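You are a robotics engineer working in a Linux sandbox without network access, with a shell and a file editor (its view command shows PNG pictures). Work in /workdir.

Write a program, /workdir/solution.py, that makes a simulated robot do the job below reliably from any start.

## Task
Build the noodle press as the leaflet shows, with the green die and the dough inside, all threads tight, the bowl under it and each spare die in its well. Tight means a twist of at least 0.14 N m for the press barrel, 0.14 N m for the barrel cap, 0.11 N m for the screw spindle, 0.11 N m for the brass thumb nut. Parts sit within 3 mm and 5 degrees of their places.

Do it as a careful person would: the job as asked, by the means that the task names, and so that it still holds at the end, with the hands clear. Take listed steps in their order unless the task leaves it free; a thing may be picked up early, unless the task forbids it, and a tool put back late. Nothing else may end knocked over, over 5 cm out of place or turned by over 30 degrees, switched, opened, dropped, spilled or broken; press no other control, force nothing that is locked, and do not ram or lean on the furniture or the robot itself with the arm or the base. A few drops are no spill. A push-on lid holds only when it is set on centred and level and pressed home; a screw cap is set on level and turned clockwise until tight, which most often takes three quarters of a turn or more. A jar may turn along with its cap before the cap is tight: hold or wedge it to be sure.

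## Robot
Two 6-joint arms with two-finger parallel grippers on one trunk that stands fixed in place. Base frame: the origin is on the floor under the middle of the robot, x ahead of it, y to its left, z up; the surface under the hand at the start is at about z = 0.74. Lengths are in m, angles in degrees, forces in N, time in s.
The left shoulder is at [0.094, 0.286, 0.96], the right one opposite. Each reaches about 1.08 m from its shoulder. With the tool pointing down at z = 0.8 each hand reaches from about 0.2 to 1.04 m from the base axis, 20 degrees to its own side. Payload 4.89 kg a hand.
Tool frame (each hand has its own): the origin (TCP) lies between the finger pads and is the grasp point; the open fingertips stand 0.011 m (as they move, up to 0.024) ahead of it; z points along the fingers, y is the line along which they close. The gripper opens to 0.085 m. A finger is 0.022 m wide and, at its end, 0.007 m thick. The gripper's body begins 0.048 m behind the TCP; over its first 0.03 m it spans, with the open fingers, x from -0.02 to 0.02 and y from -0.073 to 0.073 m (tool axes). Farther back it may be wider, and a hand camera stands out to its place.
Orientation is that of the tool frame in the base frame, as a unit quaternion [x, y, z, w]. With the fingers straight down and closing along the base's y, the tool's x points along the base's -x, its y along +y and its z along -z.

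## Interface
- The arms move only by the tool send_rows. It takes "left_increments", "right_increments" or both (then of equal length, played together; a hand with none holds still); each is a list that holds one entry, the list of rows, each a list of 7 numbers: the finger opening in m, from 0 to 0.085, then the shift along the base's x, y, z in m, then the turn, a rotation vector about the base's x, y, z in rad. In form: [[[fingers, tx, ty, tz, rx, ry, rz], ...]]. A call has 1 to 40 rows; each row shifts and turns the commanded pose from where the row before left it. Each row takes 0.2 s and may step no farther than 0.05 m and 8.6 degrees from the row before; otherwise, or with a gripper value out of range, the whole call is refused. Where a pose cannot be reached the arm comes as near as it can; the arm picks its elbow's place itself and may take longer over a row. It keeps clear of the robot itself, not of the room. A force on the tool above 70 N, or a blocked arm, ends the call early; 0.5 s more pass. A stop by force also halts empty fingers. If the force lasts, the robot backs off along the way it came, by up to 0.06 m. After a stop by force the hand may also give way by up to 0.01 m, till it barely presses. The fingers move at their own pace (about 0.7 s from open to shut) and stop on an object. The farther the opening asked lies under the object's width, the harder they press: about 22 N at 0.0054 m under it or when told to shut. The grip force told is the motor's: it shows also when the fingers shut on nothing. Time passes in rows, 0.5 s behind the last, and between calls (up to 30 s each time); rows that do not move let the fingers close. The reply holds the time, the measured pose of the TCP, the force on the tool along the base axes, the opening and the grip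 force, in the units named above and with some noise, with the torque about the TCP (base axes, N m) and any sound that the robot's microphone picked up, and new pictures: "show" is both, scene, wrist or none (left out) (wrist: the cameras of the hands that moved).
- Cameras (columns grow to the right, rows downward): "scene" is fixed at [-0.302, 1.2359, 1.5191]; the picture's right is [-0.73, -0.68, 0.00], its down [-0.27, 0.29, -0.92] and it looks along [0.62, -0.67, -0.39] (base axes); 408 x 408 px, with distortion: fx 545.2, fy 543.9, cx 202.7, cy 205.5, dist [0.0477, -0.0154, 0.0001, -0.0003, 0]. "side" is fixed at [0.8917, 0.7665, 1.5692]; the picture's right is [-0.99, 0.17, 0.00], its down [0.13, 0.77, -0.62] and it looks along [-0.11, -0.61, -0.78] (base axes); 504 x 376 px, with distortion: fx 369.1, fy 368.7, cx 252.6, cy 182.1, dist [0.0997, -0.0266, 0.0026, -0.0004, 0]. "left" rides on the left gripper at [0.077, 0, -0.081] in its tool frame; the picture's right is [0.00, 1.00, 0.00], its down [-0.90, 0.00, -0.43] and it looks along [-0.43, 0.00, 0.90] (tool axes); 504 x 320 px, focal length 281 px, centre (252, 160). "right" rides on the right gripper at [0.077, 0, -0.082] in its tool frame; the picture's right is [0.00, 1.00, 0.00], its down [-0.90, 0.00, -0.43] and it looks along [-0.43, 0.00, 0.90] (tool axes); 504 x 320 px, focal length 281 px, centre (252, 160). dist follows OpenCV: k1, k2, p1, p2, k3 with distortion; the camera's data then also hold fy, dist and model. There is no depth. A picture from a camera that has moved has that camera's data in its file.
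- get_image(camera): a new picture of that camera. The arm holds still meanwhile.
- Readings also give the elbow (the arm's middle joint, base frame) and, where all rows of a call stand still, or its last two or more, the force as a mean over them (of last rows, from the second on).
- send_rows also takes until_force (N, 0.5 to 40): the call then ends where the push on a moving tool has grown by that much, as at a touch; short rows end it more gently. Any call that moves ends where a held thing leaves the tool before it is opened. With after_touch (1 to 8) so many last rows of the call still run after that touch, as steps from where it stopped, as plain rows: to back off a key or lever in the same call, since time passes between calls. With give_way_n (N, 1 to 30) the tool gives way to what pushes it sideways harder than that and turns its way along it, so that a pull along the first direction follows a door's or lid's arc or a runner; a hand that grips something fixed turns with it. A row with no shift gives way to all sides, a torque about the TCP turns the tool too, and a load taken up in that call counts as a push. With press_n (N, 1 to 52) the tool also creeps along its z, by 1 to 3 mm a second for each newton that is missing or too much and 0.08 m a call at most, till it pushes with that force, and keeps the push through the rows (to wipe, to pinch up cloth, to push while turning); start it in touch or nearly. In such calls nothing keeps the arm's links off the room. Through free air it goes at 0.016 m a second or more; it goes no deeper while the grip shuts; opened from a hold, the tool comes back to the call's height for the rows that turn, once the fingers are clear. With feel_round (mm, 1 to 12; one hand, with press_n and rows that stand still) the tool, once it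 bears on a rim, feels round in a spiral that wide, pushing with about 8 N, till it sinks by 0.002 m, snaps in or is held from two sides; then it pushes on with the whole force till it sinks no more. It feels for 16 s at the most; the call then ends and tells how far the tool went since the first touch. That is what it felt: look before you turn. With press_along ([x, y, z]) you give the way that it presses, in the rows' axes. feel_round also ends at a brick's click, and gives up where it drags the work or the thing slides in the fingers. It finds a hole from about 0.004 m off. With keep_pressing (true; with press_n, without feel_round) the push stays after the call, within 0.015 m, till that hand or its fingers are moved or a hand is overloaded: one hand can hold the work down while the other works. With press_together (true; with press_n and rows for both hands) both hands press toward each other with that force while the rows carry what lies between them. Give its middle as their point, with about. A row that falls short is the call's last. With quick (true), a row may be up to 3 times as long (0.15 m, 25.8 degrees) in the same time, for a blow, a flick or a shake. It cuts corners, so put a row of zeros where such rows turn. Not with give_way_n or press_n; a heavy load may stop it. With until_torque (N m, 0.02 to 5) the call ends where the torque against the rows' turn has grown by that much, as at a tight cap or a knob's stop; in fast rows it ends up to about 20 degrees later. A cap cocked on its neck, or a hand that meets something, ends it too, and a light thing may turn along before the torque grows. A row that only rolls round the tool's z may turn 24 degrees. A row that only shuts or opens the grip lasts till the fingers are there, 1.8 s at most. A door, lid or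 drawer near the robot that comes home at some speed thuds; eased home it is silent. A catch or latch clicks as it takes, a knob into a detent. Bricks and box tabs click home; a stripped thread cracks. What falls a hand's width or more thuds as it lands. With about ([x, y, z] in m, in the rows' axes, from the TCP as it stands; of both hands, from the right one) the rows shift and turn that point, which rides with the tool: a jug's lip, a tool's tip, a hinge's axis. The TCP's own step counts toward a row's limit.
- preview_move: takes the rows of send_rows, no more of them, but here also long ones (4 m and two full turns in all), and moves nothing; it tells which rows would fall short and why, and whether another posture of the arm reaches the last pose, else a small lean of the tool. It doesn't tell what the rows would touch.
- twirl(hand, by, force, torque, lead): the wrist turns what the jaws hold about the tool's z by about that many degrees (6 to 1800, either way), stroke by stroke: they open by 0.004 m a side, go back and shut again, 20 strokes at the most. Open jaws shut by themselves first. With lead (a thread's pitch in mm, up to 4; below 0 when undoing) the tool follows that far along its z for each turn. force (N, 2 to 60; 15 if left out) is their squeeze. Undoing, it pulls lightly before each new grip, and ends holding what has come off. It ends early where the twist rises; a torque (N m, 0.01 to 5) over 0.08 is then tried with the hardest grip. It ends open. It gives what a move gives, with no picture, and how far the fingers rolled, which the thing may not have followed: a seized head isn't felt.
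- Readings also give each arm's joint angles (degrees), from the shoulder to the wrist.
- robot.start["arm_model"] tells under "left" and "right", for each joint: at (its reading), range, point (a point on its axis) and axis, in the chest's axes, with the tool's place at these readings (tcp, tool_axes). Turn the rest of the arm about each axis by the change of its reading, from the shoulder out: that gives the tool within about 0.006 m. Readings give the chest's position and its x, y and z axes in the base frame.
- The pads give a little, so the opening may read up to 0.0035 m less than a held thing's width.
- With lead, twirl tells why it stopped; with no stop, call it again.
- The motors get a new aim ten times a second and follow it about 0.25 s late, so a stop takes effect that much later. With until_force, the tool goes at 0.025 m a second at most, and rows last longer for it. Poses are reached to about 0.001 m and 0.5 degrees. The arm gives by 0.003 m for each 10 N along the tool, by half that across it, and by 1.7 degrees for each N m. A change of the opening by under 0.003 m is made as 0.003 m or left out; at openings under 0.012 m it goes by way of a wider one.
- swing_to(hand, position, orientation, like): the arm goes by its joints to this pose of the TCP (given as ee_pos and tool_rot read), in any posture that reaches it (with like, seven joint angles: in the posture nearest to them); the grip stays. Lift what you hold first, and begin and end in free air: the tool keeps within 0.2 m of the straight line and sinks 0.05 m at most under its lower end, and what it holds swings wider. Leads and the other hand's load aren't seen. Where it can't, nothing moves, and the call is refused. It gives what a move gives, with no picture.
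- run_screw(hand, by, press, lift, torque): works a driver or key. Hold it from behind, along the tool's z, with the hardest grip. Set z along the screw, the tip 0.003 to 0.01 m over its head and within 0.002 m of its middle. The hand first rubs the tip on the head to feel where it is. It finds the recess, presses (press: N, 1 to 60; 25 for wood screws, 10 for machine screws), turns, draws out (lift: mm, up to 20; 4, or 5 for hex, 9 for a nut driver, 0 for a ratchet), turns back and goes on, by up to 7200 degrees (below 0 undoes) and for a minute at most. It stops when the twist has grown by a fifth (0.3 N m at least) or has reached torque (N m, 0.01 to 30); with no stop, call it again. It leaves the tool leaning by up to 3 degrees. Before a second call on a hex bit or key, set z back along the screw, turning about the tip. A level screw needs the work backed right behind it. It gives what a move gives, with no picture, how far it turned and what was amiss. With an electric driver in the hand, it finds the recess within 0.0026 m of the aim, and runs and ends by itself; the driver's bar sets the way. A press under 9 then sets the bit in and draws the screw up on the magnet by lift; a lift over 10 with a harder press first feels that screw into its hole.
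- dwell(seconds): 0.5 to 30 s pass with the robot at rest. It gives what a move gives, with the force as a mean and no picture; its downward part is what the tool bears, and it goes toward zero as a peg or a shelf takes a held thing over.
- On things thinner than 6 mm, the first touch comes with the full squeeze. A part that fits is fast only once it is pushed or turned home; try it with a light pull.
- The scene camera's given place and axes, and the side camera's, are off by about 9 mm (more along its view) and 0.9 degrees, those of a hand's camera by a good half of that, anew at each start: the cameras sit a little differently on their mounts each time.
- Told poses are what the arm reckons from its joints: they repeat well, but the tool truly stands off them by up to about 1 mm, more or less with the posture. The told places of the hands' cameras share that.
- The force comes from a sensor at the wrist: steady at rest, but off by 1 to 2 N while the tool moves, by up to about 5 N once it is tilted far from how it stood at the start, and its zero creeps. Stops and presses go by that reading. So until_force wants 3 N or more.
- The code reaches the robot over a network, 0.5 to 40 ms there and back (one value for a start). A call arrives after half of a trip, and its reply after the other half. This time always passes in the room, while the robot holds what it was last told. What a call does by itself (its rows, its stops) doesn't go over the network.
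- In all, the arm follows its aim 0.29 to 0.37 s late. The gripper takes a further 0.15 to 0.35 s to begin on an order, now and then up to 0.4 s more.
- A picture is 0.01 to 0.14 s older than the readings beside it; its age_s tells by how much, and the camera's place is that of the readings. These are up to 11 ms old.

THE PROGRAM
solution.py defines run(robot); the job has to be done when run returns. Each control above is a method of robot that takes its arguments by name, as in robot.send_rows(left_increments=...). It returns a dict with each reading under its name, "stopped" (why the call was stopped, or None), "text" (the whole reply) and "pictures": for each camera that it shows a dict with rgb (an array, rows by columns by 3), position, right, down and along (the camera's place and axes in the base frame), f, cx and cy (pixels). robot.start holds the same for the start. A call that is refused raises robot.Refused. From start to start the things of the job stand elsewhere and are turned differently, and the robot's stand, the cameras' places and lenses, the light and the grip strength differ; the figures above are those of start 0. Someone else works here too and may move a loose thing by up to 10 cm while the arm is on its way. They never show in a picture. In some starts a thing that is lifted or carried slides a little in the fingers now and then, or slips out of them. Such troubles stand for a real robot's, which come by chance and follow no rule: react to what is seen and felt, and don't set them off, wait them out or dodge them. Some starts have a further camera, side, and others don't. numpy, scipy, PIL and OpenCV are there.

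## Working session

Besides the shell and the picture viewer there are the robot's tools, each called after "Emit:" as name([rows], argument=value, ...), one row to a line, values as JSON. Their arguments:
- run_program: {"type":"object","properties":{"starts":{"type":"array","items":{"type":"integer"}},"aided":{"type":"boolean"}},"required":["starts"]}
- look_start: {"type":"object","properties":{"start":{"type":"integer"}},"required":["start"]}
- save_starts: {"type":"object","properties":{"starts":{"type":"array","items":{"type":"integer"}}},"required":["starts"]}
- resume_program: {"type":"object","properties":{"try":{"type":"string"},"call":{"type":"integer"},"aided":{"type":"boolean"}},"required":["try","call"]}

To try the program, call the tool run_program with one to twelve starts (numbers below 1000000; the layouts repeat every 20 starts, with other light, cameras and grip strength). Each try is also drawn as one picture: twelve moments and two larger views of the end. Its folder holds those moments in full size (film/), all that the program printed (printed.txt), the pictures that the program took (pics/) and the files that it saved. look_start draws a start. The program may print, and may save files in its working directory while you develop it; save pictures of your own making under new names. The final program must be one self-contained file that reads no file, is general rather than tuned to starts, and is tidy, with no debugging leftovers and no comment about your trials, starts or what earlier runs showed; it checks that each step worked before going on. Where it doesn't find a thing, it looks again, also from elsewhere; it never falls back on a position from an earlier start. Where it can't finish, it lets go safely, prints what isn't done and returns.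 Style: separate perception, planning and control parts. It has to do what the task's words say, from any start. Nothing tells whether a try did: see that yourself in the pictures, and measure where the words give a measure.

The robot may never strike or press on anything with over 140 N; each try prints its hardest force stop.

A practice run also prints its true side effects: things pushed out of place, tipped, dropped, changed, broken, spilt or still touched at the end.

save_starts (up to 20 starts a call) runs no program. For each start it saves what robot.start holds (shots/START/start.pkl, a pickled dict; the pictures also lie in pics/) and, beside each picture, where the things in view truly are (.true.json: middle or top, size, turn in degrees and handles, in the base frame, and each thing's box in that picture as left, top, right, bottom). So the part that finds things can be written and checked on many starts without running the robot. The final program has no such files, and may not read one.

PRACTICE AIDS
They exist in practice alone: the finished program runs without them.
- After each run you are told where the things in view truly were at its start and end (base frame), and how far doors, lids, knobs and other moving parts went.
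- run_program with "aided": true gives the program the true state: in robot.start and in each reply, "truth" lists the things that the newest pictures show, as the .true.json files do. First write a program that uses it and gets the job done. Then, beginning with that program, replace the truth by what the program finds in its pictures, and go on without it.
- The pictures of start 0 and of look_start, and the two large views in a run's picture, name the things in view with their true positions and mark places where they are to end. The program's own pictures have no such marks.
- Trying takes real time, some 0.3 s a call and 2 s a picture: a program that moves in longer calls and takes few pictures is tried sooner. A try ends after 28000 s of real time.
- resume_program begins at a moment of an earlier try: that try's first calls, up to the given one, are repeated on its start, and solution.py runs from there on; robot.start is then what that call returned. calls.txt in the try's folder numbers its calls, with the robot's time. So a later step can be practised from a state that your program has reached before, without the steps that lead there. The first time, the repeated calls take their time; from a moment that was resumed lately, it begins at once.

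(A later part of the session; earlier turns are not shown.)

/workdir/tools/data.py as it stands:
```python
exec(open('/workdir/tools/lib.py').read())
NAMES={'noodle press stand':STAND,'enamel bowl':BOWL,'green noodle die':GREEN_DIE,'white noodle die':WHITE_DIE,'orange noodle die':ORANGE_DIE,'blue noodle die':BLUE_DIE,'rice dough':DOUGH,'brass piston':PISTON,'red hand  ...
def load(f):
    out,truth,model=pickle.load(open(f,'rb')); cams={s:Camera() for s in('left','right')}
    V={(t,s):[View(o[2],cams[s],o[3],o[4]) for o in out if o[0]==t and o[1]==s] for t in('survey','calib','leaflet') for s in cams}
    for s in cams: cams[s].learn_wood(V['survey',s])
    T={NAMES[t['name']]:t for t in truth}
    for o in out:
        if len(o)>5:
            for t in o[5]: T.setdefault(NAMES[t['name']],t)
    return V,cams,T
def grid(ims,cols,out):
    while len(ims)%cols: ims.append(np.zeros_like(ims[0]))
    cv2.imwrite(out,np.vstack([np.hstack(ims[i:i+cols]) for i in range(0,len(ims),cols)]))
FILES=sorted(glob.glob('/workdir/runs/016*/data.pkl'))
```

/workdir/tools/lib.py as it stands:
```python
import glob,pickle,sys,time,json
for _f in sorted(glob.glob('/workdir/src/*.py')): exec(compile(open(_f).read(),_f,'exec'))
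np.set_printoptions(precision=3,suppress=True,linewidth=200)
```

```bash
cd /workdir && cat src/85_fitting.py src/90_job.py src/65_leaflet.py src/00_header.py src/50_kinematics.py
```

```text
# ----------------------------------------------------------------------------
# Control: the ways in which a part goes home
# ----------------------------------------------------------------------------
class Fitter(Carrier):
    TORQUE = 0.26           # with room to spare over the twist that counts as tight

    def __init__(self, arms, scene, planner, lookout):
        super().__init__(arms, scene, planner, lookout)
        self.tight = set()

    def foot(self):
        """The height of the load's foot over the table, in millimetres."""
        arm = self.arms.out
        return ((arm.pose @ arm.load.in_hand)[2, 3] - self.scene.table) / MM

    def lower_to(self, height, force=3.0):
        """Lowers the load until its foot is at that height or touches. Returns whether it touched."""
        arm = self.arms.out
        return arm.feel_toward(raised(arm.aim, (height - self.foot()) * MM), force)

    def set(self, step):
        """Sets a die into its recess."""
        self.fetch(step)
        if self.lower_to(step.home - 4) and self.foot() > step.home + 1.6:
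            self.arms.out.feel_round(6, 4)
        if abs(self.foot() - step.home) > 2.6:
            raise Mishap(f'the {step.thing.name} does not go in')
        self.let_go(step.place(self.scene))

    def feed(self, step):
        """Lowers a part into the barrel as far as the fingers allow, sees that it is in, and lets it go."""
        self.fetch(step)
        arm, aimed_at = self.arms.out, step.place(self.scene)
        if self.lower_to(step.touch) and not step.thing.soft:
            arm.feel_round(5, 3)
            self.lower_to(step.touch)
        self.lookout.look(arm, STAND)
        if (self.foot() > step.touch + 7 or STAND in self.scene.lost
                or level_distance(aimed_at, step.place(self.scene)) > 4 * MM):
            raise Mishap(f'the {step.thing.name} does not go in')
        self.let_go(step.place(self.scene))

    def key(self, step):
        """Lowers the wheel on to the square and turns it clockwise. It sinks as the corners come into line."""
        self.fetch(step)
        arm = self.arms.out
        self.lower_to(step.home - 3)
        if self.foot() > step.touch + 8:
            arm.feel_round(4, 3)
            self.lower_to(step.home - 3)
        for force in (4, 7, 7):
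            arm.press(force)
        heights = [self.foot()]
        for _ in range(KEY_TURN // 5):
            sunk, stalled = max(step.touch, *heights) - self.foot(), self.foot() > min(heights[-2:]) - 0.2
            if sunk > 2.6 or (sunk > 1.2 and stalled) or abs(arm.felt[5]) > 0.12:
                if self.push_home(step):
                    wheel = arm.pose @ arm.load.in_hand
                    return self.let_go(pose(step.place(self.scene)[:3, 3], turn('z', bearing(wheel[:3, 0]))))
                if abs(arm.felt[5]) > 0.12:
                    break
            heights.append(self.foot())
            arm.press(4, -5)
        raise Mishap('the wheel does not go on to its square')

    def push_home(self, step):
        """Pushes firmly and yields to the twist that the corners give. Returns whether the load is down."""
        arm = self.arms.out
        for force in (6, 9, 12, 12, 12, 12):
            if self.foot() > step.home + 2.5:
                arm.press(force, 2.5 * np.sign(arm.felt[5]) * (abs(arm.felt[5]) > 0.03))
        return self.foot() <= step.home + 2.5

    def screw(self, step):
        """Sets a part on its thread and turns it until it is tight."""
        self.tight.discard(step.thing)
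        self.fetch(step)
        arm = self.arms.out
        self.lower_to(step.touch - 4)
        if self.foot() > step.touch + 2.2:
            arm.feel_round(5, 3)
        turned, needed, stopped = self.start_thread(step), (step.touch - step.home) / step.pitch * 360, ''
        arm.load, arm.grip = None, None
        self.scene.put(step.thing, step.place(self.scene))
        while not stopped and turned < needed + 700:
            rolled, stopped = arm.twirl(np.clip(needed + 300 - turned, 360, 1800), step.pitch, torque=self.TORQUE)
            turned += max(rolled, 60)
        if 'twist' in stopped and turned > 0.7 * needed:
            self.tight.add(step.thing)
        self.draw_back()

    def start_thread(self, step):
        """Presses the load down and turns it until it holds against a light pull. Returns how far it was turned."""
        arm = self.arms.out
        for turned in range(30, START_TURN + 1, 30) if abs(self.foot() - step.touch) < 3.5 else ():
            arm.press(4)
            arm.press(4, -30)
            if not arm.lifts(5 * MM, force=9.0):
                arm.press(3)
                return turned
            self.lower_to(step.touch - 4)
        raise Mishap(f'the {step.thing.name} does not take its thread')

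    def slide(self, step):
        """Brings the bowl in under the bridge, sets it down and pushes it against the pins."""
        if not step.is_near_home(self.scene):
            _, before, under, down = self.fetch(step)
            arm = self.arms.out
            if arm.feel_toward(before, 4.0, 4 * MM):
                raise Mishap('the bowl met something before the stand')
            if arm.feel_toward(under, 4.0, 4 * MM):
                arm.glide(before)
                raise Mishap('the bowl met something under the bridge')
            arm.feel_toward(raised(down, -3 * MM))
            self.let_go(pose([*(arm.pose @ arm.load.in_hand)[:2, 3], step.place(self.scene)[2, 3]]))
        push = self.planner.bowl_push([arm.space for arm in self.arms.in_turn()])
        if push is None:
            raise Mishap('there is no room to push the bowl home')
        arm, tools = self.arms.use(push[0]), push[1]
        arm.jaws = PUSH_OPENING
        arm.travel(raised(tools[0], 0.03))
        if arm.feel_toward(tools[0], 5.0, 4 * MM):
            raise Mishap('the fingers met something behind the bowl')
        arm.probe(tools, 6.0)
        self.scene.put(BOWL, step.place(self.scene))
        reached = int(np.argmin([separation(tool, arm.aim) for tool in tools]))
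        arm.follow(tools[max(reached - 6, 0):reached][::-1] or tools[:1])
        self.draw_back()


# ----------------------------------------------------------------------------
# The job: every step is done, checked, and tried anew if it went wrong
# ----------------------------------------------------------------------------
class Job:
    TABLE = 0.74
    ATTEMPTS = 12

    def __init__(self, robot):
        self.scene = Scene(self.TABLE)
        self.arms = Arms(robot, self.scene)
        self.lookout = Lookout(self.arms, self.scene)
        planner = Planner(self.scene, [arm.space for arm in self.arms.both])
        self.fitter = Fitter(self.arms, self.scene, planner, self.lookout)

    def build(self):
        """Follows the leaflet, then checks once more the parts that nothing holds in their places."""
        self.insist(self.lookout.begin)
        for step in STEPS:
            self.insist(self.do, step)
        for step in STEPS:
            if step.thing in (*SPARE_DIES, BOWL):
                self.scene.mounted.remove(step.thing)
                self.insist(self.do, step)

    def insist(self, action, *arguments):
        for _ in range(self.ATTEMPTS):
            try:
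                self.fitter.free_hands()
                return action(*arguments)
            except Mishap as mishap:
                print(f'Trouble: {mishap}')
                with contextlib.suppress(Mishap):
                    self.fitter.recover(mishap)
        raise Mishap('the trouble persists')

    def do(self, step):
        """Fits a part, unless it is in its place already."""
        self.lookout.find_lost(step.thing)
        if not (step.is_near_home(self.scene) and self.is_done(step)):
            self.fitter.draw_stand_near()
            getattr(self.fitter, step.fitting)(step)
            if not self.is_done(step):
                raise Mishap(f'the {step.thing.name} is not fast in its place')
        self.scene.mounted.append(step.thing)

    def is_done(self, step):
        return self.lookout.sees_home(step) and (not step.pitch or step.thing in self.fitter.tight)

    def finish(self):
        """Leaves both hands empty and clear of the press."""
        for action in (self.fitter.free_hands, self.fitter.lay_down, lambda: self.arms.park(self.arms.out)):
            with contextlib.suppress(Mishap):
                action()


def run(robot):
    job = Job(robot)
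    try:
        job.build()
    except Exception as error:
        print(f'Giving up: {error}')
    job.finish()
    undone = [step.thing.name for step in STEPS if step.thing not in job.scene.mounted]
    print('Not done: ' + ', '.join(undone) if undone else 'The noodle press is built.')
# ----------------------------------------------------------------------------
# Planning: the leaflet's steps. Heights are those of a part's foot over the table, in millimetres
# ----------------------------------------------------------------------------
@dataclass
class Step:
    thing: Thing
    fitting: str            # how the part goes home
    at: tuple               # where on the stand
    entry: float            # from here it comes straight down
    touch: float            # here it first bears on the press, or is let go
    home: float
    pitch: float = 0.0

    def spot(self, height, y=0.0, yaw=0.0):
        return pose(np.array([self.at[0], self.at[1] + y, height]) * MM, turn('z', yaw))

    def place(self, scene):
        return scene.places[STAND] @ self.spot(self.home)

    def is_near_home(self, scene):
        """Whether the part is over its place or, if it slides in, on the board in line with it."""
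        if self.thing not in scene.places:
            return False
        x, y, z = (inverse(self.place(scene)) @ scene.places[self.thing])[:3, 3] / MM
        if self.fitting == 'slide':
            return abs(x) < 12 and -70 < y < 5 and abs(z) < 10
        return np.hypot(x, y) < 6 and -5 < z < self.entry - self.home + 5

    @property
    def leeway(self):
        """How the part can be off its place after it has been fitted."""
        if self.touch == self.home:
            return Leeway(0.02 if self.fitting == 'slide' else 5 * MM)
        return Leeway(1 * MM, self.thing.period / 2, lift=0.012)

    def accepts(self, home, place):
        too_high = max(4.5, (self.touch - self.home) / 2) * MM
        return level_distance(home, place) < 2.6 * MM and abs(place[2, 3] - home[2, 3]) < too_high

    @cached_property
    def berths(self):
        if self.fitting == 'slide':
            return [Berth([self.spot(self.entry + 30, -93), self.spot(self.entry, -93), self.spot(self.entry, stop),
                           self.spot(self.home, stop)], STAND) for stop in (-25, -35, -45, -55)]
        lowest = self.touch if self.fitting == 'feed' else self.home
        yaw = -{'key': KEY_TURN, 'screw': START_TURN}.get(self.fitting, 0)
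        return [Berth([self.spot(self.entry), self.spot(lowest, yaw=yaw)], STAND, from_above=True)]


START_TURN = 90             # the most that a part is turned before its thread holds
KEY_TURN = 110              # the most that the wheel is turned to find its square
STEPS = [*(Step(die, 'set', WELLS_AT[die.name], 34, 16, 16) for die in SPARE_DIES),
         Step(BOWL, 'slide', COLLAR_AT, 27, 20, 20),
         Step(GREEN_DIE, 'set', COLLAR_AT, 114, 97, 97),
         Step(BARREL, 'screw', COLLAR_AT, 124, 98.3, 89, pitch=3),
         Step(DOUGH, 'feed', COLLAR_AT, 194, 158, 109),
         Step(PISTON, 'feed', COLLAR_AT, 194, 166.6, 151),
         Step(CAP, 'screw', COLLAR_AT, 194, 178.4, 169, pitch=3),
         Step(SPINDLE, 'screw', COLLAR_AT, 207, 192.8, 181, pitch=4),
         Step(WHEEL, 'key', COLLAR_AT, 279, 257, 247.7),
         Step(NUT, 'screw', COLLAR_AT, 278, 267.8, 260, pitch=1.3)]


"""Builds the noodle press in the order of its leaflet.

The file has five parts: models (geometry, shapes, the catalogue of things), perception, planning, control,
and the job, which strings them together and checks every step.
"""
import contextlib
import itertools
from dataclasses import dataclass, field
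from functools import cached_property, lru_cache

import cv2
import numpy as np
from scipy.spatial.transform import Rotation

# ----------------------------------------------------------------------------
# Planning: what an arm can reach
# ----------------------------------------------------------------------------
class Kinematics:
    """Closed-form inverse kinematics of one arm, elbow up, from the model that the robot gives."""
    STRAIGHTEST_ELBOW = 5.0
    ROLL_LIMIT = 168.0

    def __init__(self, model, chest):
        points = np.array(model['point']) + chest
        self.base = np.array([*points[0, :2], points[1, 2]])
        across = unit(model['axis'][1])
        in_plane = points - np.outer(points @ across, across)
        self.upper_arm = np.linalg.norm(in_plane[3] - in_plane[1])
        self.forearm = np.linalg.norm(in_plane[4] - in_plane[3])
        self.wrist = abs((points[6] - points[4]) @ unit(model['axis'][5]))
        self.hand = abs((np.array(model['tcp']) + chest - points[5]) @ unit(model['axis'][6]))
        self.offset = (points[6] - self.base) @ across
        self.ranges = np.array(model['range'])

    def solve(self, tools):
        """For tool poses (n, 4, 4): whether each is reached, the last joint's roll, and the arm's skeleton."""
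        fingers = tools[:, :3, 2]
        wrist = tools[:, :3, 3] - self.hand * fingers
        spoke = (wrist - self.base)[:, :2]
        span = np.maximum(np.linalg.norm(spoke, axis=1), abs(self.offset) + 0.01)
        azimuth = np.arctan2(spoke[:, 1], spoke[:, 0]) - np.arcsin(self.offset / span)
        outward = np.c_[np.cos(azimuth), np.sin(azimuth), np.zeros(len(tools))]
        across = np.cross(UP, outward)
        link = unit(np.cross(fingers, across))
        knuckle = wrist - self.wrist * link
        reach, rise = np.sum((knuckle - self.base) * outward, axis=1), knuckle[:, 2] - self.base[2]
        a, b = self.upper_arm, self.forearm
        bend = np.arccos(np.clip((reach ** 2 + rise ** 2 - a * a - b * b) / (2 * a * b), -1, 1))
        shoulder = np.arctan2(reach, rise) - np.arctan2(b * np.sin(bend), a + b * np.cos(bend))
        pitch = np.degrees(shoulder + bend - np.arctan2(np.sum(link * outward, axis=1), link[:, 2])) + 90
        roll = np.degrees(np.arctan2(np.sum(tools[:, :3, 1] * -link, axis=1), np.sum(tools[:, :3, 0] * -link, axis=1)))
        reached = ((np.degrees(bend) > self.STRAIGHTEST_ELBOW) & (np.degrees(bend) < self.ranges[3, 1] - 6)
                   & (pitch > self.ranges[4, 0] + 8) & (pitch < self.ranges[4, 1] - 8) & (reach > 0.08)
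                   & (np.abs(roll) < self.ROLL_LIMIT) & (np.abs(np.sum(fingers * across, axis=1)) < 0.9))
        elbow = self.base + a * (np.sin(shoulder)[:, None] * outward + np.cos(shoulder)[:, None] * UP)
        side = np.sign(self.offset) * across
        skeleton = [elbow, knuckle - self.offset * across - 0.015 * side, knuckle + 0.015 * side,
                    wrist + 0.015 * link, wrist + 0.13 * fingers]
        return reached, roll, np.stack(skeleton, axis=1)

    def reaches(self, *tools):
        return bool(self.solve(np.array(tools))[0].all())

    def roll(self, tool):
        return float(self.solve(tool[None])[1][0])

    def outward(self, point):
        """The bearing of the arm's plane when the tool stands upright at point."""
        spoke = (point - self.base)[:2]
        return bearing(spoke) - np.degrees(np.arcsin(self.offset / max(np.linalg.norm(spoke), 0.2)))
```

```bash
cd /workdir && cat src/60_plan.py src/25_catalogue.py
```

```text
# ----------------------------------------------------------------------------
# Planning: how to take a thing and by which legs to bring it to its berth
# ----------------------------------------------------------------------------
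PUSH_OPENING = 0.06


@dataclass(eq=False)
class Grip:
    tool: np.ndarray        # the tool's pose in the thing's frame
    width: float
    ajar: float             # the opening with which the fingers come and go
    cost: float = 0.0


def grip_at(tips, axes, width, cost=0.0, slack=12 * MM):
    """The grip that brings the middle between the fingertips' ends to the point tips."""
    return Grip(pose(np.array(tips) - fingertip_reach(width) * axes[:, 2], axes), width, width + slack, cost)


@lru_cache(maxsize=None)
def grips_of(thing):
    """The ways to hold a thing, the best first. The first is the one from straight above."""
    if thing is STAND:
        return [grip_at(np.array([18, 0, 76]) * MM, turn('y', lean) @ tool_axes(yaw), 60 * MM, lean / 30)
                for lean in (0, 15, 30) for yaw in (0, 180)]
    if thing is BOWL:
        return [grip_at((0, -52 * MM, 28 * MM), turn('x', 9.5) @ turn('y', lean) @ tool_axes(yaw), thing.width,
                        abs(lean) / 30, slack=16 * MM) for lean in (0, 15, -15, 30, -30) for yaw in (0, 180)]
    grips = [grip_at(thing.tips * UP, tool_axes(45 if thing is WHEEL else 0), thing.width, slack=11 * MM)]
    leans = (15, 28, 42, 52, 65, 90, 115, 132, 142)
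    for (width, height), lean, depth in itertools.product(thing.waists, leans, (10, 6, 3)):
        for axes in (tool_axes(0, lean), tool_axes(0, -lean)):
            cost = 0.5 + min(lean, 52) / 50 + lean / 400 + (10 - depth) / 8
            grips.append(grip_at((height * UP + depth * axes[:, 2]) * MM, axes, width * MM, cost))
    return sorted(grips, key=lambda grip: grip.cost)


@dataclass(eq=False)
class Berth:
    """A place to which a thing can be brought, with its way there from free air."""
    way: list               # poses in the support's frame
    support: Thing = None   # what it rests on, if not the table
    from_above: bool = False

    def poses(self, scene):
        return [scene.places[self.support] @ place for place in self.way] if self.support else self.way


@dataclass
class Stance:
    """One arm's hold on a thing at one place. The spin turns the hold about the thing's axis."""
    space: Workspace
    grip: Grip
    spin: float
    cost: float

    def tool(self, place, in_hand=None):
        return place @ pose(rotation=turn('z', self.spin)) @ (self.grip.tool if in_hand is None else inverse(in_hand))


@dataclass
class Leg:
    pick: Stance
    berth: Berth


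def table_berth(place):
    return Berth([raised(place, 0.025), place])


HOLDER_BERTH = Berth([pose(40 * MM * UP), pose(HOLDER_FLOOR * UP)], HOLDER)


class Planner:
    """Chooses arm and grip for a thing and, where no single leg will do, a place to put it down in between."""
    STEEPEST_LEAN = 68

    def __init__(self, scene, spaces):
        self.scene, self.spaces = scene, spaces

    def stance(self, space, thing, grip, way, in_hand=None, now=None):
        """The best spin for a hand that holds the thing all along a way and lets go at its end, or None."""
        spins = np.arange(0, 360, thing.period or 15)
        holds = np.array([Stance(space, grip, spin, 0).tool(np.eye(4), in_hand) for spin in spins])
        tools = way[-1] @ holds
        beyond = pose(2 * MM * unit((way[-1][:3, 3] - space.kinematics.base) * [1, 1, 0]))
        phases = ([(place @ holds, grip.width) for place in reversed(way)]
                  + [(tools @ pose(-distance * UP), grip.ajar) for distance in (0, 0.01, 0.022)])
        fit = -tools[:, 2, 2] > np.cos(np.radians(self.STEEPEST_LEAN))
        costs = (np.abs(space.kinematics.solve(tools)[1]) / 150) ** 4 + 1.5 * (1 + tools[:, 2, 2])
        if now is not None:
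            costs += 0.3 * (np.linalg.norm(tools[:, :3, :3] - now[:3, :3], axis=(1, 2)) > 0.18)
        for poses, _ in phases:
            if fit.any():
                fit &= space.reached(poses) & space.reached(beyond @ poses)
        for poses, opening in phases:
            if fit.any():
                gaps = space.gaps(poses[fit], opening, (thing,))
                costs[fit] += (np.clip(1 - gaps / 0.014, 0, 1) ** 3).sum(axis=1) / 25
                fit[fit] = gaps.min(axis=1) > 0.8 * MM
        if not fit.any() or self.in_own_way(thing, grip):
            return None
        best = np.flatnonzero(fit)[costs[fit].argmin()]
        stretch = np.linalg.norm((tools[best, :3, 3] - space.kinematics.base)[:2])
        return Stance(space, grip, float(spins[best]), float(costs[best] + stretch))

    @staticmethod
    @lru_cache(maxsize=None)
    def in_own_way(thing, grip):
        """Whether the open hand would touch the very thing that it comes for."""
        points = hand_surface(round(grip.ajar, 3))[0]
        return min(thing.shape.distance(apply(backed(grip.tool, d), points)).min() for d in (0, 0.01, 0.02)) < 0

    def picks(self, thing, place, grips):
        """For each grip and arm that can take the thing at this place, the stance."""
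        for grip, space in itertools.product(grips, self.spaces):
            stance = self.stance(space, thing, grip, [raised(place, 0.02), place])
            if stance:
                yield stance

    def loose(self, but):
        return {other: place for other, place in self.scene.places.items()
                if other not in (but, STAND, *self.scene.mounted)}

    def admits(self, berth, thing):
        """Whether the thing passes all loose things on its way into the berth."""
        points = np.vstack([apply(place, thing.shape.filling[::5]) for place in berth.poses(self.scene)])
        return all(other.shape.distance(apply(inverse(place), points)).min() > 4 * MM
                   for other, place in self.loose(thing).items() if other is not berth.support)

    def best_leg(self, thing, picks, berths):
        best, least = None, np.inf
        berths = [berth for berth in berths if self.admits(berth, thing)]
        for (rank, berth), pick in itertools.product(enumerate(berths), picks):
            cost = pick.cost + pick.grip.cost + 0.4 * rank
            if cost < least and (not berth.from_above or pick.grip is grips_of(thing)[0]):
                drop = self.stance(pick.space, thing, pick.grip, berth.poses(self.scene))
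                if drop and cost + drop.cost < least:
                    best, least = Leg(pick, berth), cost + drop.cost
        return best

    def direct_leg(self, thing, place, berths):
        grips = grips_of(thing)[:1] if berths[0].from_above else grips_of(thing)
        return self.best_leg(thing, list(self.picks(thing, place, grips)), berths)

    def free_spots(self, thing, near):
        """Points of the table with room for the thing and a hand, apart from each other, the handiest first."""
        spots = lattice(np.arange(0.40, 0.84, 0.02), steps(0.46, 0.02), [self.scene.table])
        room = np.full(len(spots), 0.1)
        for other, place in self.scene.places.items():
            for height in (0.004, 0.015, 0.03) if other is not thing else ():
                room = np.minimum(room, other.shape.distance(apply(inverse(place), spots + height * UP)))
        cells = np.round((spots[:, :2] - MAP_CORNER) / MAP_CELL).astype(int)
        inland = cv2.distanceTransform(self.scene.top, cv2.DIST_L2, 3)[cells[:, 1], cells[:, 0]] * MAP_CELL
        costs = np.linalg.norm(spots - near, axis=1) + np.abs(spots[:, 0] - 0.6) - 5 * room
        chosen = []
        for spot in (spots[i] for i in np.argsort(costs) if room[i] > thing.shape.radius + 0.015 and inland[i] > 0.1):
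            if all(np.linalg.norm(spot - other) > 0.09 for other in chosen):
                chosen.append(spot)
        return chosen

    def upright_stops(self, thing, near):
        if thing is SPINDLE:
            return [HOLDER_BERTH] if HOLDER in self.scene.places else []
        yaws = (0, 30, 60) if thing.period else (0,)
        return [table_berth(pose(spot, turn('z', yaw))) for spot in self.free_spots(thing, near) for yaw in yaws]

    def lying_stops(self, thing, near):
        return [table_berth(shifted(resting_pose(thing, 'lying', yaw), spot))
                for spot in (self.free_spots(thing, near) if thing.lying else ()) for yaw in (180, 135, 225, 90, 270)]

    def next_leg(self, thing, berths):
        """The first leg of the shortest chain that ends in one of the berths, or None."""
        place = self.scene.places[thing]
        leg = self.direct_leg(thing, place, berths)
        if leg:
            return leg
        picks = sorted(self.picks(thing, place, grips_of(thing)), key=lambda pick: pick.cost + pick.grip.cost)
        uprights = [stop for stop in self.upright_stops(thing, place[:3, 3])
                    if self.direct_leg(thing, stop.poses(self.scene)[-1], berths)]
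        for stop in uprights:
            leg = self.best_leg(thing, picks, [stop])
            if leg:
                return leg
        for stop in self.lying_stops(thing, place[:3, 3]) if uprights else ():
            leg = self.best_leg(thing, picks, [stop])
            if leg and self.direct_leg(thing, stop.way[-1], uprights[:2]):
                return leg
        return None

    def clearing(self, thing, berths):
        """The part that most crowds a thing or its way in, with stops well away from both; or None."""
        places = [self.scene.places[thing], berths[0].poses(self.scene)[0]]
        middles = np.array([thing.middle(place) for place in places])
        gaps = {other: other.shape.distance(apply(inverse(place), middles)).min()
                for other, place in self.loose(thing).items() if other.width}
        if not gaps or min(gaps.values()) > thing.shape.radius + 0.06:
            return None
        other = min(gaps, key=gaps.get)
        near = self.scene.places[other][:3, 3]
        stops = self.lying_stops(other, near) if other in LIE_AT_FIRST else self.upright_stops(other, near)
        return other, [stop for stop in stops if min(level_distance(stop.way[-1], place) for place in places) > 0.16]

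    def stop_for(self, space, load, grip, near):
        """A berth in which a thing that is in hand can be put down as it was found, or None."""
        uprights, lyings = self.upright_stops(load.thing, near), self.lying_stops(load.thing, near)
        stops = [stop for stop in (uprights + lyings if load.origin[2, 2] > 0.5 else lyings + uprights)
                 if self.stance(space, load.thing, grip, stop.poses(self.scene), load.in_hand)]
        return stops[3 * load.refusals % len(stops)] if stops else None

    def reaches_top(self, stand, spare):
        """Whether a hand gets over the finished press, with that much to spare, if the stand is at this place."""
        top = apply(stand, np.array([*COLLAR_AT, 313]) * MM)
        return any(arm.reaches(pose(top + spare * unit((top - arm.base) * [1, 1, 0]), tool_axes(arm.outward(top))))
                   for arm in (space.kinematics for space in self.spaces))

    def nearer_stand(self):
        """Where the stand is too far away: the shortest free slide that brings it into reach, as a berth."""
        place = self.scene.places[STAND]
        slides = itertools.product(np.arange(0.01, 0.11, 0.01), (180, 150, 210, 125, 235))
        for distance, way in () if self.reaches_top(place, 4 * MM) else slides:
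            berth = Berth([shifted(place, part * distance * heading(way)) for part in (0.5, 1)])
            if self.reaches_top(berth.way[-1], 0.012) and self.direct_leg(STAND, place, [berth]):
                return berth
        return None

    def bowl_push(self, spaces):
        """An arm and its tool poses for pushing the bowl against the pins with both fingers, or None."""
        start = apply(inverse(self.scene.places[STAND]), self.scene.places[BOWL][:3, 3])[1] / MM - 10
        leans = sorted(itertools.product(steps(24, 6), repeat=2), key=lambda pair: np.abs(pair).sum())
        for (first, last), space, yaw in itertools.product(leans, spaces, (90, 270)):
            tools = []
            for y, lean in np.linspace((start, first), (3, last), int((3 - start) / 1.5) + 1):
                axes = turn('x', lean) @ tool_axes(yaw)
                touch = self.scene.on_stand((COLLAR_AT[0], y - 56), 63)
                tools.append(touch @ backed(pose(rotation=axes), fingertip_reach(PUSH_OPENING) - 15 * MM))
            if space.room([raised(tools[0], 0.03), *tools[::3], tools[-1]], PUSH_OPENING, (BOWL,)) > 1.5 * MM:
                return space, tools
        return None


# ----------------------------------------------------------------------------
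# The catalogue: the things on the table, each in a frame with its foot at z = 0
# ----------------------------------------------------------------------------
@dataclass(eq=False)
class Thing:
    name: str
    shape: Shape
    colours: tuple
    period: float = 0.0     # the turn about z that brings it onto itself; 0 for a round thing
    width: float = 0.0      # between the fingers
    tips: float = 0.0       # height of the fingertips' ends when it is held from above
    waists: tuple = ()      # the width and the height, in millimetres, of each band that the fingers can take
    lying: tuple = ()       # tilt of its axis and height of its origin when it lies on its side
    flips: bool = False     # whether it can also rest upside down, and differs then
    steepest: float = 180   # the greatest tilt in which it is looked for
    soft: bool = False      # whether a firm grip would spoil it
    mark: Shape = None      # the part that shows its colours, where that is not the whole

    def __post_init__(self):
        self.mark = self.mark or self.shape

    @property
    def height(self):
        return self.shape.corners[:, 2].max()

    @property
    def postures(self):
        return ('upright',) + ('lying',) * bool(self.lying) + ('flipped',) * self.flips

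    def middle(self, place):
        return apply(place, self.shape.middle)


def die(name, colour):
    shape = Shape([Turned([(0, 0), (21, 0), (21, 11), (20, 12), (0, 12)])],
                  [Circle(20.6, 11.4), Circle(20.7, 0.6, 0.4), Flank((21, 1), (21, 11))])
    return Thing(name, shape, (colour,), width=42 * MM, tips=6 * MM, waists=((42, 9),), lying=(90, 21 * MM),
                 steepest=90)


def spoke_edges(angle):
    return [Line(turn('z', angle) @ [15, side, 9.5], turn('z', angle) @ [35, side, 9.5], 0.6) for side in (-3.6, 3.6)]


COLLAR_AT = (-35, 0)
HOLDER_FLOOR = 5 * MM
WELLS_AT = {'orange die': (98, 0), 'blue die': (98, 60), 'white die': (98, -60)}

STAND = Thing('stand', Shape(
    [Block((-135, -95, 0), (135, 95, 20)), Block((-115, -30, 80), (45, 30, 86)),
     Block((-115, -30, 20), (-109, 30, 80)), Block((39, -30, 20), (45, 30, 80)),
     Turned([(18, 86), (24.3, 86), (24.3, 100), (21.5, 100), (21.5, 97), (18, 97)], COLLAR_AT),
     Block((-77.5, 36, 20), (-70.5, 43, 34)), Block((0.5, 36, 20), (7.5, 43, 34))],
    [*rectangle((-135, -95), (135, 95), 20, corner=12), *rectangle((-115, -30), (45, 30), 86),
     Circle(24.3, 100, at=COLLAR_AT), Circle(18, 97, 0.5, COLLAR_AT),
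     *(Circle(22, 20, 0.7, at) for at in WELLS_AT.values())]), ('brown', 'red', 'orange'), period=360)
LEAFLET = Thing('leaflet', Shape(
    [Block((-210, 0, 0), (210, 3, 304), turn('x', -29.2)), Block((-210, 0, 0), (210, 193, 3)),
     Block((-210, 187, -32), (210, 190, 236), turn('x', 9.6))],
    [Line((-205, 0, 1), (0, 0, 1)), Line((0, 0, 1), (205, 0, 1)), Line((-205, 148, 265), (205, 148, 265), 0.3),
     *(Line((x, 2, 4), (x, 100, 179)) for x in (-210, 210))]), ('pale',), period=360)
HOLDER = Thing('spindle holder', Shape(
    [Block((-35, -35, 0), (35, 35, 30))],
    [*rectangle((-35, -35), (35, 35), 30, 0.5, corner=6), Circle(6.8, 30, 2.0)]), ('dark',), period=90,
    mark=Shape([Turned([(0, 28), (6.5, 28), (6.5, 30), (0, 30)])]))
SAUCER = Thing('saucer', Shape([Turned([(0, 0), (37.5, 0), (37.5, 6), (0, 6)])], [Circle(37.5, 4)]), ('mint',))

GREEN_DIE, ORANGE_DIE = die('green die', 'green'), die('orange die', 'orange')
BLUE_DIE, WHITE_DIE = die('blue die', 'blue'), die('white die', 'pale')
BOWL = Thing('bowl', Shape(
    [Turned([(0, 0), (47.6, 0), (55.5, 43), (54, 44), (52.6, 43), (45.5, 3), (0, 3)])],
    [Circle(55.5, 42.4), Circle(52.7, 43), Circle(47.6, 0.6, 0.3), Flank((48.5, 3), (54.5, 39), 0.5)]),
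    ('pale',), width=4 * MM, steepest=30)
BARREL = Thing('barrel', Shape(
    [Turned([(26, 0), (29.8, 0), (29.8, 24), (21.8, 24), (21.8, 92), (18.7, 92), (18.7, 20), (26, 20)])],
    [Circle(29.2, 0), Circle(29.3, 24), Circle(26.2, 0, 0.5), Circle(18.6, 91.6), Circle(21.7, 91.7),
     Flank((29.8, 1), (29.8, 23)), Flank((21.8, 26), (21.8, 90), 1.5)]),
    ('pale',), width=44 * MM, tips=62 * MM, waists=((44, 50),), lying=(96.8, 32.4 * MM), flips=True)
DOUGH = Thing('dough', Shape(
    [Turned([(0, 0), (14, 0), (17.2, 4), (17.2, 38), (14, 42), (0, 42)])],
    [Brow(16.2, 40.3, 1.5), Circle(16.2, 1.7, 0.4), Flank((17.2, 5), (17.2, 37))]),
    ('pale',), width=34.5 * MM, tips=27 * MM, waists=((34.5, 24),), lying=(90, 17.2 * MM), steepest=90, soft=True)
PISTON = Thing('piston', Shape(
    [Turned([(0, 0), (18.4, 0), (18.4, 12), (7, 12), (7, 28), (0, 28)])],
    [Circle(18.3, 11.7), Circle(6.6, 27.7), Circle(18.3, 0.4, 0.4), Flank((18.3, 1), (18.3, 11)),
     Flank((7, 13), (7, 27))]),
    ('brass',), width=14 * MM, tips=17 * MM, waists=((14, 23), (36.8, 7)), lying=(90, 18.4 * MM))
CAP = Thing('cap', Shape(
    [Turned([(24, 0), (28.8, 0), (28.8, 18), (12.1, 18), (12.1, 28), (7.8, 28), (6, 26), (6, 14), (24, 14)])],
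    [Circle(28.4, 17.9), Circle(12.1, 27.9), Circle(6, 26.5), Circle(28.5, 0.3, 0.3), Circle(24, 0, 0.5),
     Flank((28.7, 1), (28.7, 17)), Flank((12.1, 19), (12.1, 27), 0.5)]),
    ('pale',), width=57.5 * MM, tips=4 * MM, waists=((57.5, 12),), lying=(90, 28.8 * MM), flips=True)
SPINDLE = Thing('spindle', Shape(
    [Turned([(0, 0), (5.4, 0), (5.4, 54), (13.8, 54), (13.8, 66.5), (6.5, 66.5), (6.5, 78), (3.8, 78), (3.8, 92),
             (0, 92)])],
    [Circle(13.2, 54.2), Circle(13.2, 66.4), Circle(4.5, 0.3), Circle(2.5, 91.6, 0.5), Flank((5.2, 3), (5.2, 52)),
     Flank((13.6, 55), (13.6, 65.5), 2.0), Flank((3.8, 80), (3.8, 90))]),
    ('pale',), width=27.5 * MM, tips=53 * MM, waists=((27.5, 60),), lying=(82, 5.5 * MM))
WHEEL = Thing('wheel', Shape(
    [Turned([(36.5, 0), (45, 0), (45, 9), (43, 12), (38.5, 12), (36.5, 9)]),
     Turned([(0, 0), (13.2, 0), (13.2, 12), (0, 12)]),
     Block((-37, -3.5, 2), (37, 3.5, 9.5)), Block((-3.5, -37, 2), (3.5, 37, 9.5))],
    [Circle(45, 8.5, 0.6), Circle(13.2, 11.8), *rectangle((-5.8, -5.8), (5.8, 5.8), 11.8, 2.0),
     *(edge for angle in range(0, 360, 90) for edge in spoke_edges(angle))]),
    ('red',), period=90, width=32.5 * MM, tips=2 * MM, steepest=30)
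NUT = Thing('thumb nut', Shape(
    [Turned([(0, 0), (8.2, 0), (8.2, 6), (12.9, 6), (12.9, 17), (12, 18), (0, 18)])],
    [Circle(12.3, 17.5), Circle(12.7, 6, 0.6), Circle(8.2, 0, 0.3), Flank((12.8, 7), (12.8, 17))]),
    ('brass',), width=25.5 * MM, tips=7 * MM, waists=((25.5, 13), (25.5, 7.5)), lying=(90, 12.9 * MM), flips=True)

SPARE_DIES = (ORANGE_DIE, BLUE_DIE, WHITE_DIE)
LIE_AT_FIRST = (BARREL, SPINDLE)
LOOSE_THINGS = (BOWL, WHEEL, SAUCER, BARREL, CAP, GREEN_DIE, *SPARE_DIES, DOUGH, SPINDLE, PISTON, NUT, HOLDER)

FULLY_OPEN = 0.085
CAMERA_AT = np.array([0.077, 0.0, -0.081])
CAMERA_ALONG = unit([-0.43, 0.0, 0.90])


def fingertip_reach(opening):
    """How far the fingertips stand ahead of the TCP: the fingers swing on links as they close."""
    return float(np.sqrt(0.057 ** 2 - (opening / 2 - 0.0053) ** 2) - 0.0325)


def finger_pieces(opening):
    """A finger's pad, its back and its links: half their width along x and their outline in y and z, in millimetres."""
    half, tip = opening / 2 / MM, fingertip_reach(opening) / MM
    knuckle = (62 + half * 0.2, -64 - half * 0.5)
    return [(11, [(half, tip), (half + 7, tip), (half + 7, tip - 38), (half, tip - 38)]),
            (8, [(half + 7, tip - 2), (half + 13, tip - 9), (half + 14, tip - 38), (half + 7, tip - 38)]),
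            (19, [(half + 2, tip - 39), (half + 28, tip - 42), (half + 28, tip - 54), (half + 2, tip - 52)]),
            (19, [(half + 2, tip - 45), (half + 14, tip - 45), (20, -84), (6, -84)]),
            (14, [(half + 18, tip - 50), (half + 30, tip - 45), knuckle, (knuckle[0] - 12, knuckle[1] - 8)])]


def finger_hulls(opening):
    """Convex pieces of both fingers in the tool frame, as corner points."""
    return [np.array([(x, side * y, z) for x in (-depth, depth) for y, z in outline]) * MM
            for side in (-1, 1) for depth, outline in finger_pieces(opening)]
```

```bash
cd /workdir && cat tools/rec.py && cat dev/trace.py && ls runs | tail -20 && ls /tmp/*.py 2>/dev/null | tail -20
```

```text
exec(open('/workdir/tools/data.py').read())
import os
THINGS={t.name:t for t in NAMES.values()}
def records(d):
    R=pickle.load(open(d+'/rec.pkl','rb'))
    files=[f for f in sorted(glob.glob(d+'/pics/*.png'),key=lambda f:int(os.path.basename(f).split('_')[0])) if not os.path.basename(f).startswith('000')]
    for r,f in zip(R,files): r['file']=f
    return R
def view_of(r):
    cam=Camera(); cam.mount=r['mount']; cam.wood=r['wood']; cam.calibrated=True
    rgb=cv2.imread(r['file'])[...,::-1]; t=r['told']
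    return View(dict(rgb=rgb,right=t[:3,0],down=t[:3,1],along=t[:3,2],position=t[:3,3],f=r['f'],cx=r['c'][0]+.5,cy=r['c'][1]+.5),cam,r['tool'],r['opening'])
def scene_of(r):
    s=Scene(.74); s.places={THINGS[n]:p for n,p in r['places'].items()}; s.mounted=[THINGS[n] for n in r['mounted']]; return s
def draw(r,items=(),box=None,scale=2,view=None,label=''):
    v=view or view_of(r); im=cv2.resize(cv2.imread(r['file']),None,fx=scale,fy=scale,interpolation=cv2.INTER_CUBIC); s=scene_of(r)
    for thing,place,col in items:
        o=Outline(v,thing,place,s)
        for p in v.project(apply(place,o.points)): cv2.circle(im,tuple(np.round((p+.5)*scale-.5).astype(int).tolist()),1,col,-1)
    if box: im=im[box[1]*scale:box[3]*scale,box[0]*scale:box[2]*scale].copy()
    cv2.putText(im,f"{r['call']} {label}",(4,14),0,.5,(0,0,255),1)
    return im
def at(R,call): return next(r for r in R if r['call']==call)
# ---- dev tracing (aided runs): logs to log.txt, pickles views ----
import pickle, time, traceback, functools
LOG=open('log.txt','w'); TRUTH={}; REC=[]; T0=time.time(); CALLS=[0]
NAMES={'noodle press stand':STAND,'enamel bowl':BOWL,'green noodle die':GREEN_DIE,'white noodle die':WHITE_DIE,'orange noodle die':ORANGE_DIE,'blue noodle die':BLUE_DIE,'rice dough':DOUGH,'brass piston':PISTON,'red hand wheel':WHEEL,'press barrel':BARREL,'barrel cap':CAP,'screw spindle':SPINDLE,'brass thumb nut':NUT,'green saucer':SAUCER,'spindle holder':HOLDER,'leaflet':LEAFLET}
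np.set_printoptions(precision=1,suppress=True,linewidth=200)
def log(*a): print(f'[{CALLS[0]}]',*a,file=LOG,flush=True)
_print=print
def print(*a,**k):
    if 'file' not in k:
        log('PRINT',*a)
        if str(a[0]).startswith('   '): return
    _print(*a,**k)
def terr(thing,place):
    t=TRUTH.get(thing)
    if t is None or thing is LEAFLET: return ''
    e=(apply(place,[0,0,thing.height/2])-t['centre'])*1e3
    return f"err{e} tilt {angle_between(place[:3,2],UP):.0f}/{t['tilt']}"
class Spy:
    def __init__(s,r): s.r=r; s.start=r.start; s.Refused=r.Refused
    def __getattr__(s,n):
        def f(**k):
            CALLS[0]+=1; r=getattr(s.r,n)(**k)
            if n=='get_image':
                TRUTH.clear(); TRUTH.update({NAMES[t['name']]:t for t in r.get('truth',[])}); log('pic',k['camera'])
            else:
                side='left' if 'left_increments' in k or k.get('hand')=='left' else 'right'
                o={a:b for a,b in k.items() if 'incre' not in a}
                extra=[l[:160] for l in r['text'].split('\n') if l and not l.startswith(('left','right','chest','clock','truth','stopped'))]
                log(n,side,o,len(k.get(side+'_increments',[[]])[0]),np.array(r[side+'_ee_pos'])*1e3-[0,0,740],'F',np.array(r[side+'_ft_force']),*(['T',r[side+'_torque'][2]] if 'press_n' in k else []),'open',round(r[side+'_opening']*1e3,1),r[side+'_finger_force'],(r['stopped'] or '')[:150],*extra)
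            return r
        return f
_locate=locate; DEPTH=[0]
def locate(views,thing,guess,scene,leeway):
    s=_locate(views,thing,guess,scene,leeway)
    if not DEPTH[0]: log(f'   locate {thing.name} sup {s.support:.2f} seen {s.seen:.2f} moved {(thing.middle(s.place)-thing.middle(guess))*1e3} {np.degrees(np.linalg.norm(rotation_between(guess,s.place))):.1f}°',terr(thing,s.place))
    return s
def quiet(f,show):
    def g(*a,**k):
        DEPTH[0]+=1
        try: r=f(*a,**k)
        finally: DEPTH[0]-=1
        log('  ',f.__name__,show(a,r)); return r
    return g
def showfind(th,f): return f'{th.name} score {f.score:.2f} '+(f'{f.place[:3,3]*1e3} {terr(th,f.place)}' if f.place is not None else '')
search=quiet(search,lambda a,r:showfind(a[1],max(r)))
examine=quiet(examine,lambda a,r:showfind(a[1],r))
calibrate=quiet(calibrate,lambda a,r:f'{np.array(r[1])*100} {a[0].mount[:3,3]*1e3}')
find_leaflet=quiet(find_leaflet,lambda a,r:f'{r.score:.2f}')
_slide=Imprint.slide
def slide(self,view):
    r=_slide(self,view); log('   imprint',r,f'L0 {self.pattern@self.sample(view,0):.2f}'); return r
Imprint.slide=slide
def traced(cls,name):
    f=getattr(cls,name)
    def g(self,*a,**k):
        log('>>',name,*[getattr(x,'name',None) or getattr(getattr(x,'thing',None),'name','') for x in a],f't={time.time()-T0:.0f}')
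        return f(self,*a,**k)
    setattr(cls,name,g)
for n in('take','hover_over','put_down','let_go','recover','make_room'): traced(Carrier,n)
traced(Job,'do'); traced(Lookout,'find'); traced(Lookout,'sees_home')
_follow=Arm.follow
def follow(self,poses,within=2*MM):
    c=CALLS[0]; _follow(self,poses,within); e=(self.pose-poses[-1])[:3,3]*1e3
    log('   miss',e,f'{np.degrees(np.linalg.norm(rotation_between(self.pose,poses[-1]))):.1f}° n{CALLS[0]-c}')
Arm.follow=follow
_picture=Arm.picture
def picture(arm):
    v=_picture(arm); sc=arm.space.scene
    REC.append(dict(call=CALLS[0],side=arm.side,told=v.told,f=v.focal,c=v.centre,tool=v.tool,opening=v.opening,mount=arm.camera.mount,wood=arm.camera.wood,places={t.name:p for t,p in sc.places.items()},mounted=[t.name for t in sc.mounted],load=arm.load and (arm.load.thing.name,arm.load.in_hand),truth={t.name:d for t,d in TRUTH.items()},top=sc.top if len(REC)==30 else None,calibrated=arm.camera.calibrated))
    return v
Arm.picture=picture
_build=Job.build
def build(self):
    try: _build(self)
    except Mishap: raise
    except Exception: log(traceback.format_exc()); _print(traceback.format_exc()[-700:]); raise
Job.build=build
_run=run
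def run(robot):
    try: _run(Spy(robot))
    except Exception: log(traceback.format_exc()); _print(traceback.format_exc()[-700:])
    pickle.dump(REC,open('rec.pkl','wb')); _print('calls',CALLS[0],'s',round(time.time()-T0))
034_start174
034_start175
035_start176
035_start177
035_start178
035_start179
035_start180
035_start181
035_start182
035_start183
035_start184
035_start185
035_start186
035_start187
036_start188
036_start189
036_start190
036_start191
036_start192
036_start193
/tmp/a.py
/tmp/ask.py
/tmp/b.py
/tmp/c.py
/tmp/d.py
/tmp/e.py
/tmp/f.py
/tmp/g.py
/tmp/h.py
/tmp/neg.py
/tmp/noway.py
/tmp/reach.py
/tmp/t.py
/tmp/v.py
```

```bash
cd /workdir && cat src/10_geometry.py && grep -n "no clear way" -B12 -A6 runs/036_start189/log.txt | cut -c1-220 | head -60
```

```text
# ----------------------------------------------------------------------------
# Geometry: poses are 4 x 4 matrices, lengths are metres
# ----------------------------------------------------------------------------
MM = 0.001
UP = np.array([0.0, 0.0, 1.0])
TOOL_DOWN = np.diag([-1.0, 1.0, -1.0])


def unit(v):
    v = np.asarray(v, float)
    return v / np.maximum(np.linalg.norm(v, axis=-1, keepdims=True), 1e-12)


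def turn(axis, degrees):
    """The rotation about an axis, given as 'x', 'y', 'z' or as a vector."""
    if isinstance(axis, str):
        axis = np.eye(3)['xyz'.index(axis)]
    return Rotation.from_rotvec(unit(axis) * np.radians(degrees)).as_matrix()


def pose(position=(0, 0, 0), rotation=None):
    result = np.eye(4)
    result[:3, 3] = position
    if rotation is not None:
        result[:3, :3] = rotation
    return result


def twist(step):
    """The pose for a shift and a rotation vector."""
    return pose(step[:3], Rotation.from_rotvec(step[3:]).as_matrix())


def inverse(a):
    return pose(-a[:3, :3].T @ a[:3, 3], a[:3, :3].T)


def apply(a, points):
    return np.asarray(points) @ a[:3, :3].T + a[:3, 3]


def shifted(a, shift):
    return pose(a[:3, 3] + shift, a[:3, :3])


def raised(a, height):
    return shifted(a, height * UP)


def backed(tool, distance):
    return shifted(tool, -distance * tool[:3, 2])


def rotation_between(a, b):
    """The rotation vector, in base axes, that turns pose a into pose b."""
    return Rotation.from_matrix(b[:3, :3] @ a[:3, :3].T).as_rotvec()


def angle_between(u, v):
    return np.degrees(np.arccos(np.clip(unit(u) @ unit(v), -1, 1)))


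def is_tilted(a):
    """Whether a pose's z is well off the vertical, either way up."""
    return 10 < angle_between(a[:3, 2], UP) < 170


def bearing(v):
    return np.degrees(np.arctan2(v[1], v[0]))


def heading(degrees):
    return turn('z', degrees)[:, 0]


def wrap(degrees, period=360.0):
    return (degrees + period / 2) % period - period / 2


def level_distance(a, b):
    return float(np.linalg.norm(a[:2, 3] - b[:2, 3]))


def separation(a, b):
    """How far apart two poses are, with a degree counted as a millimetre."""
    return max(np.linalg.norm(a[:3, 3] - b[:3, 3]), np.degrees(np.linalg.norm(rotation_between(a, b))) * MM)


def lattice(*ranges):
    return np.stack(np.meshgrid(*ranges, indexing='ij'), axis=-1).reshape(-1, len(ranges))


def steps(reach, step):
    """Evenly spaced values from -reach to reach, with zero among them."""
    count = int(np.ceil(reach / step - 1e-6))
    return np.linspace(-reach, reach, 2 * count + 1)


def turned_about(a, point, rotation):
    return pose(point + rotation @ (a[:3, 3] - point), rotation @ a[:3, :3])


def tool_axes(yaw, lean=0.0):
    """Fingers down, the camera looking toward the bearing yaw, the fingertips leaning that way by lean."""
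    return turn('z', yaw) @ turn('y', -lean) @ TOOL_DOWN


457-[237]    locate cap sup 0.78 seen 1.00 moved [-1.4 -0.1 -0. ] 0.0° err[-0.7  0.2  0. ] tilt 0/0
458-[237]    locate dough sup 0.83 seen 1.00 moved [-0.9 -0.2  0. ] 0.0° err[ 0.7 -0.3  0. ] tilt 0/0
459-[237]    locate thumb nut sup 0.67 seen 1.00 moved [-1.2 -0.2 -0. ] 0.0° err[ 0.4 -0.5  0.1] tilt 0/0
460-[237]    imprint 0 L0 0.73
461-[238] send_rows left {} 2 [748.4 125.6  81. ] F [ 1.4 -0.4 -3.4] open 44.5 38.9 
462-[239] send_rows left {} 2 [748.5 125.3  82.2] F [ 2.   0.  -3.4] open 44.5 38.9 
463-[239]    miss [0.2 0.5 0.4] 0.3° n2
464-[240] send_rows left {'until_force': 3.0} 21 [748.6 123.8  54.6] F [ 1.4 -0.6 -1.8] open 44.5 38.6 
465-[240] >> let_go  t=546
466-[241] send_rows left {} 5 [747.7 123.5  53.8] F [1.5 0.1 0.2] open 56.2 0.0 
467-[242] send_rows left {} 5 [764.7 134.2  69.7] F [ 1.3 -0.4 -0.1] open 56.2 0.2 
468-[242]    miss [-0.7 -0.5  0.5] 0.4° n1
469:[242] PRINT Trouble: the left arm has no clear way
470-[242] >> recover  t=550
471-[243] send_rows left {'until_force': 7.0} 7 [769.1 137.9  74.4] F [ 1.2 -0.3 -0.2] open 56.2 0.0 
472-[243] >> do barrel t=552
473-[244] send_rows left {} 21 [731.5 114.4 136.4] F [ 0.  -0.3  0.3] open 56.2 0.1 
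474-[245] send_rows left {} 2 [739.7 118.6 144. ] F [-0.2  0.1 -0.1] open 56.2 0.0 
475-[245]    miss [-0.6 -0.4  0. ] 0.4° n2
```

```bash
cd /workdir && cat /tmp/noway.py; cat tools/data.py; cat tools/layouts.py
```

```text
exec(open('/workdir/tools/rec.py').read())
MODEL=pickle.load(open('/workdir/shots/10/start.pkl','rb'))['arm_model']
KIN={k:Kinematics(MODEL[k],np.array([0,0,.96])) for k in('left','right')}
R=records('runs/023_start134'); r=R[-1]; sc=scene_of(r); sp=Workspace('right',KIN['right'],sc)
print(r['call'],r['tool'][:3,3],KIN['right'].roll(r['tool']),sp.reached(r['tool'][None]))
R=records('runs/023_start139'); r=R[-1]; print(r['call'],r['side'],r['tool'][:3,3],KIN[r['side']].roll(r['tool']))
ims=[]
for s in (130,131,133,135):
    R=records(f'runs/023_start{s}')
    i=next(i for i,r in enumerate(R) if 'dough' in r['mounted'])
    r=R[i-1]; ims.append(draw(r,[(DOUGH,R[i]['places']['dough'],(0,255,0))],box=(150,60,354,260)))
cv2.imwrite('view/a.png',np.hstack(ims))
exec(open('/workdir/tools/lib.py').read())
NAMES={'noodle press stand':STAND,'enamel bowl':BOWL,'green noodle die':GREEN_DIE,'white noodle die':WHITE_DIE,'orange noodle die':ORANGE_DIE,'blue noodle die':BLUE_DIE,'rice dough':DOUGH,'brass piston':PISTON,'red hand wheel':WHEEL,'press barrel':BARREL,'barrel cap':CAP,'screw spindle':SPINDLE,'brass thumb nut':NUT,'green saucer':SAUCER,'spindle holder':HOLDER,'leaflet':LEAFLET}
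def load(f):
    out,truth,model=pickle.load(open(f,'rb')); cams={s:Camera() for s in('left','right')}
    V={(t,s):[View(o[2],cams[s],o[3],o[4]) for o in out if o[0]==t and o[1]==s] for t in('survey','calib','leaflet') for s in cams}
    for s in cams: cams[s].learn_wood(V['survey',s])
    T={NAMES[t['name']]:t for t in truth}
    for o in out:
        if len(o)>5:
            for t in o[5]: T.setdefault(NAMES[t['name']],t)
    return V,cams,T
def grid(ims,cols,out):
    while len(ims)%cols: ims.append(np.zeros_like(ims[0]))
    cv2.imwrite(out,np.vstack([np.hstack(ims[i:i+cols]) for i in range(0,len(ims),cols)]))
FILES=sorted(glob.glob('/workdir/runs/016*/data.pkl'))
exec(open('/workdir/tools/data.py').read())
def layout(i):
    T={}
    for f in glob.glob(f'/workdir/shots/{i}/pics/*.true.json'):
        d=json.load(open(f)); d=d if isinstance(d,list) else d.get('things',d)
        for t in d: T.setdefault(NAMES[t['name']],t)
    scene=Scene(.74)
    for th,t in T.items():
        c=np.array(t['centre'])
        if th is LEAFLET: P=pose([*c[:2],.74],turn('z',t['yaw']))@pose([0,-.0965,0])
        elif th in(BARREL,SPINDLE):
            R=turn('z',t['yaw'])@turn('y',t['tilt']); P=pose(c-R[:,2]*th.height/2,R)
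        else: P=pose([*c[:2],.74],turn('z',t['yaw']))
        scene.places[th]=P
    return scene,T
MODEL=pickle.load(open('/workdir/shots/10/start.pkl','rb'))['arm_model']
KIN={k:Kinematics(MODEL[k],np.array([0,0,.96])) for k in('left','right')}
if __name__=='__main__' and len(sys.argv)>1 and sys.argv[1]=='show':
    for i in range(20):
        sc,T=layout(i); c=sc.on_stand(COLLAR_AT,0)[:3,3]; f=sc.on_stand((-35,-108),0)[:3,3]
        print(i,len(T),'stand',sc.places[STAND][:2,3],round(T[STAND]['yaw']),'collar',[round(float(np.linalg.norm((c-k.base)[:2])),3) for k in KIN.values()],'front',[round(float(np.linalg.norm((f-k.base)[:2])),3) for k in KIN.values()],'missing',[t.name for t in NAMES.values() if t not in T])
    print({k:v for k,v in T[BARREL].items()})
```

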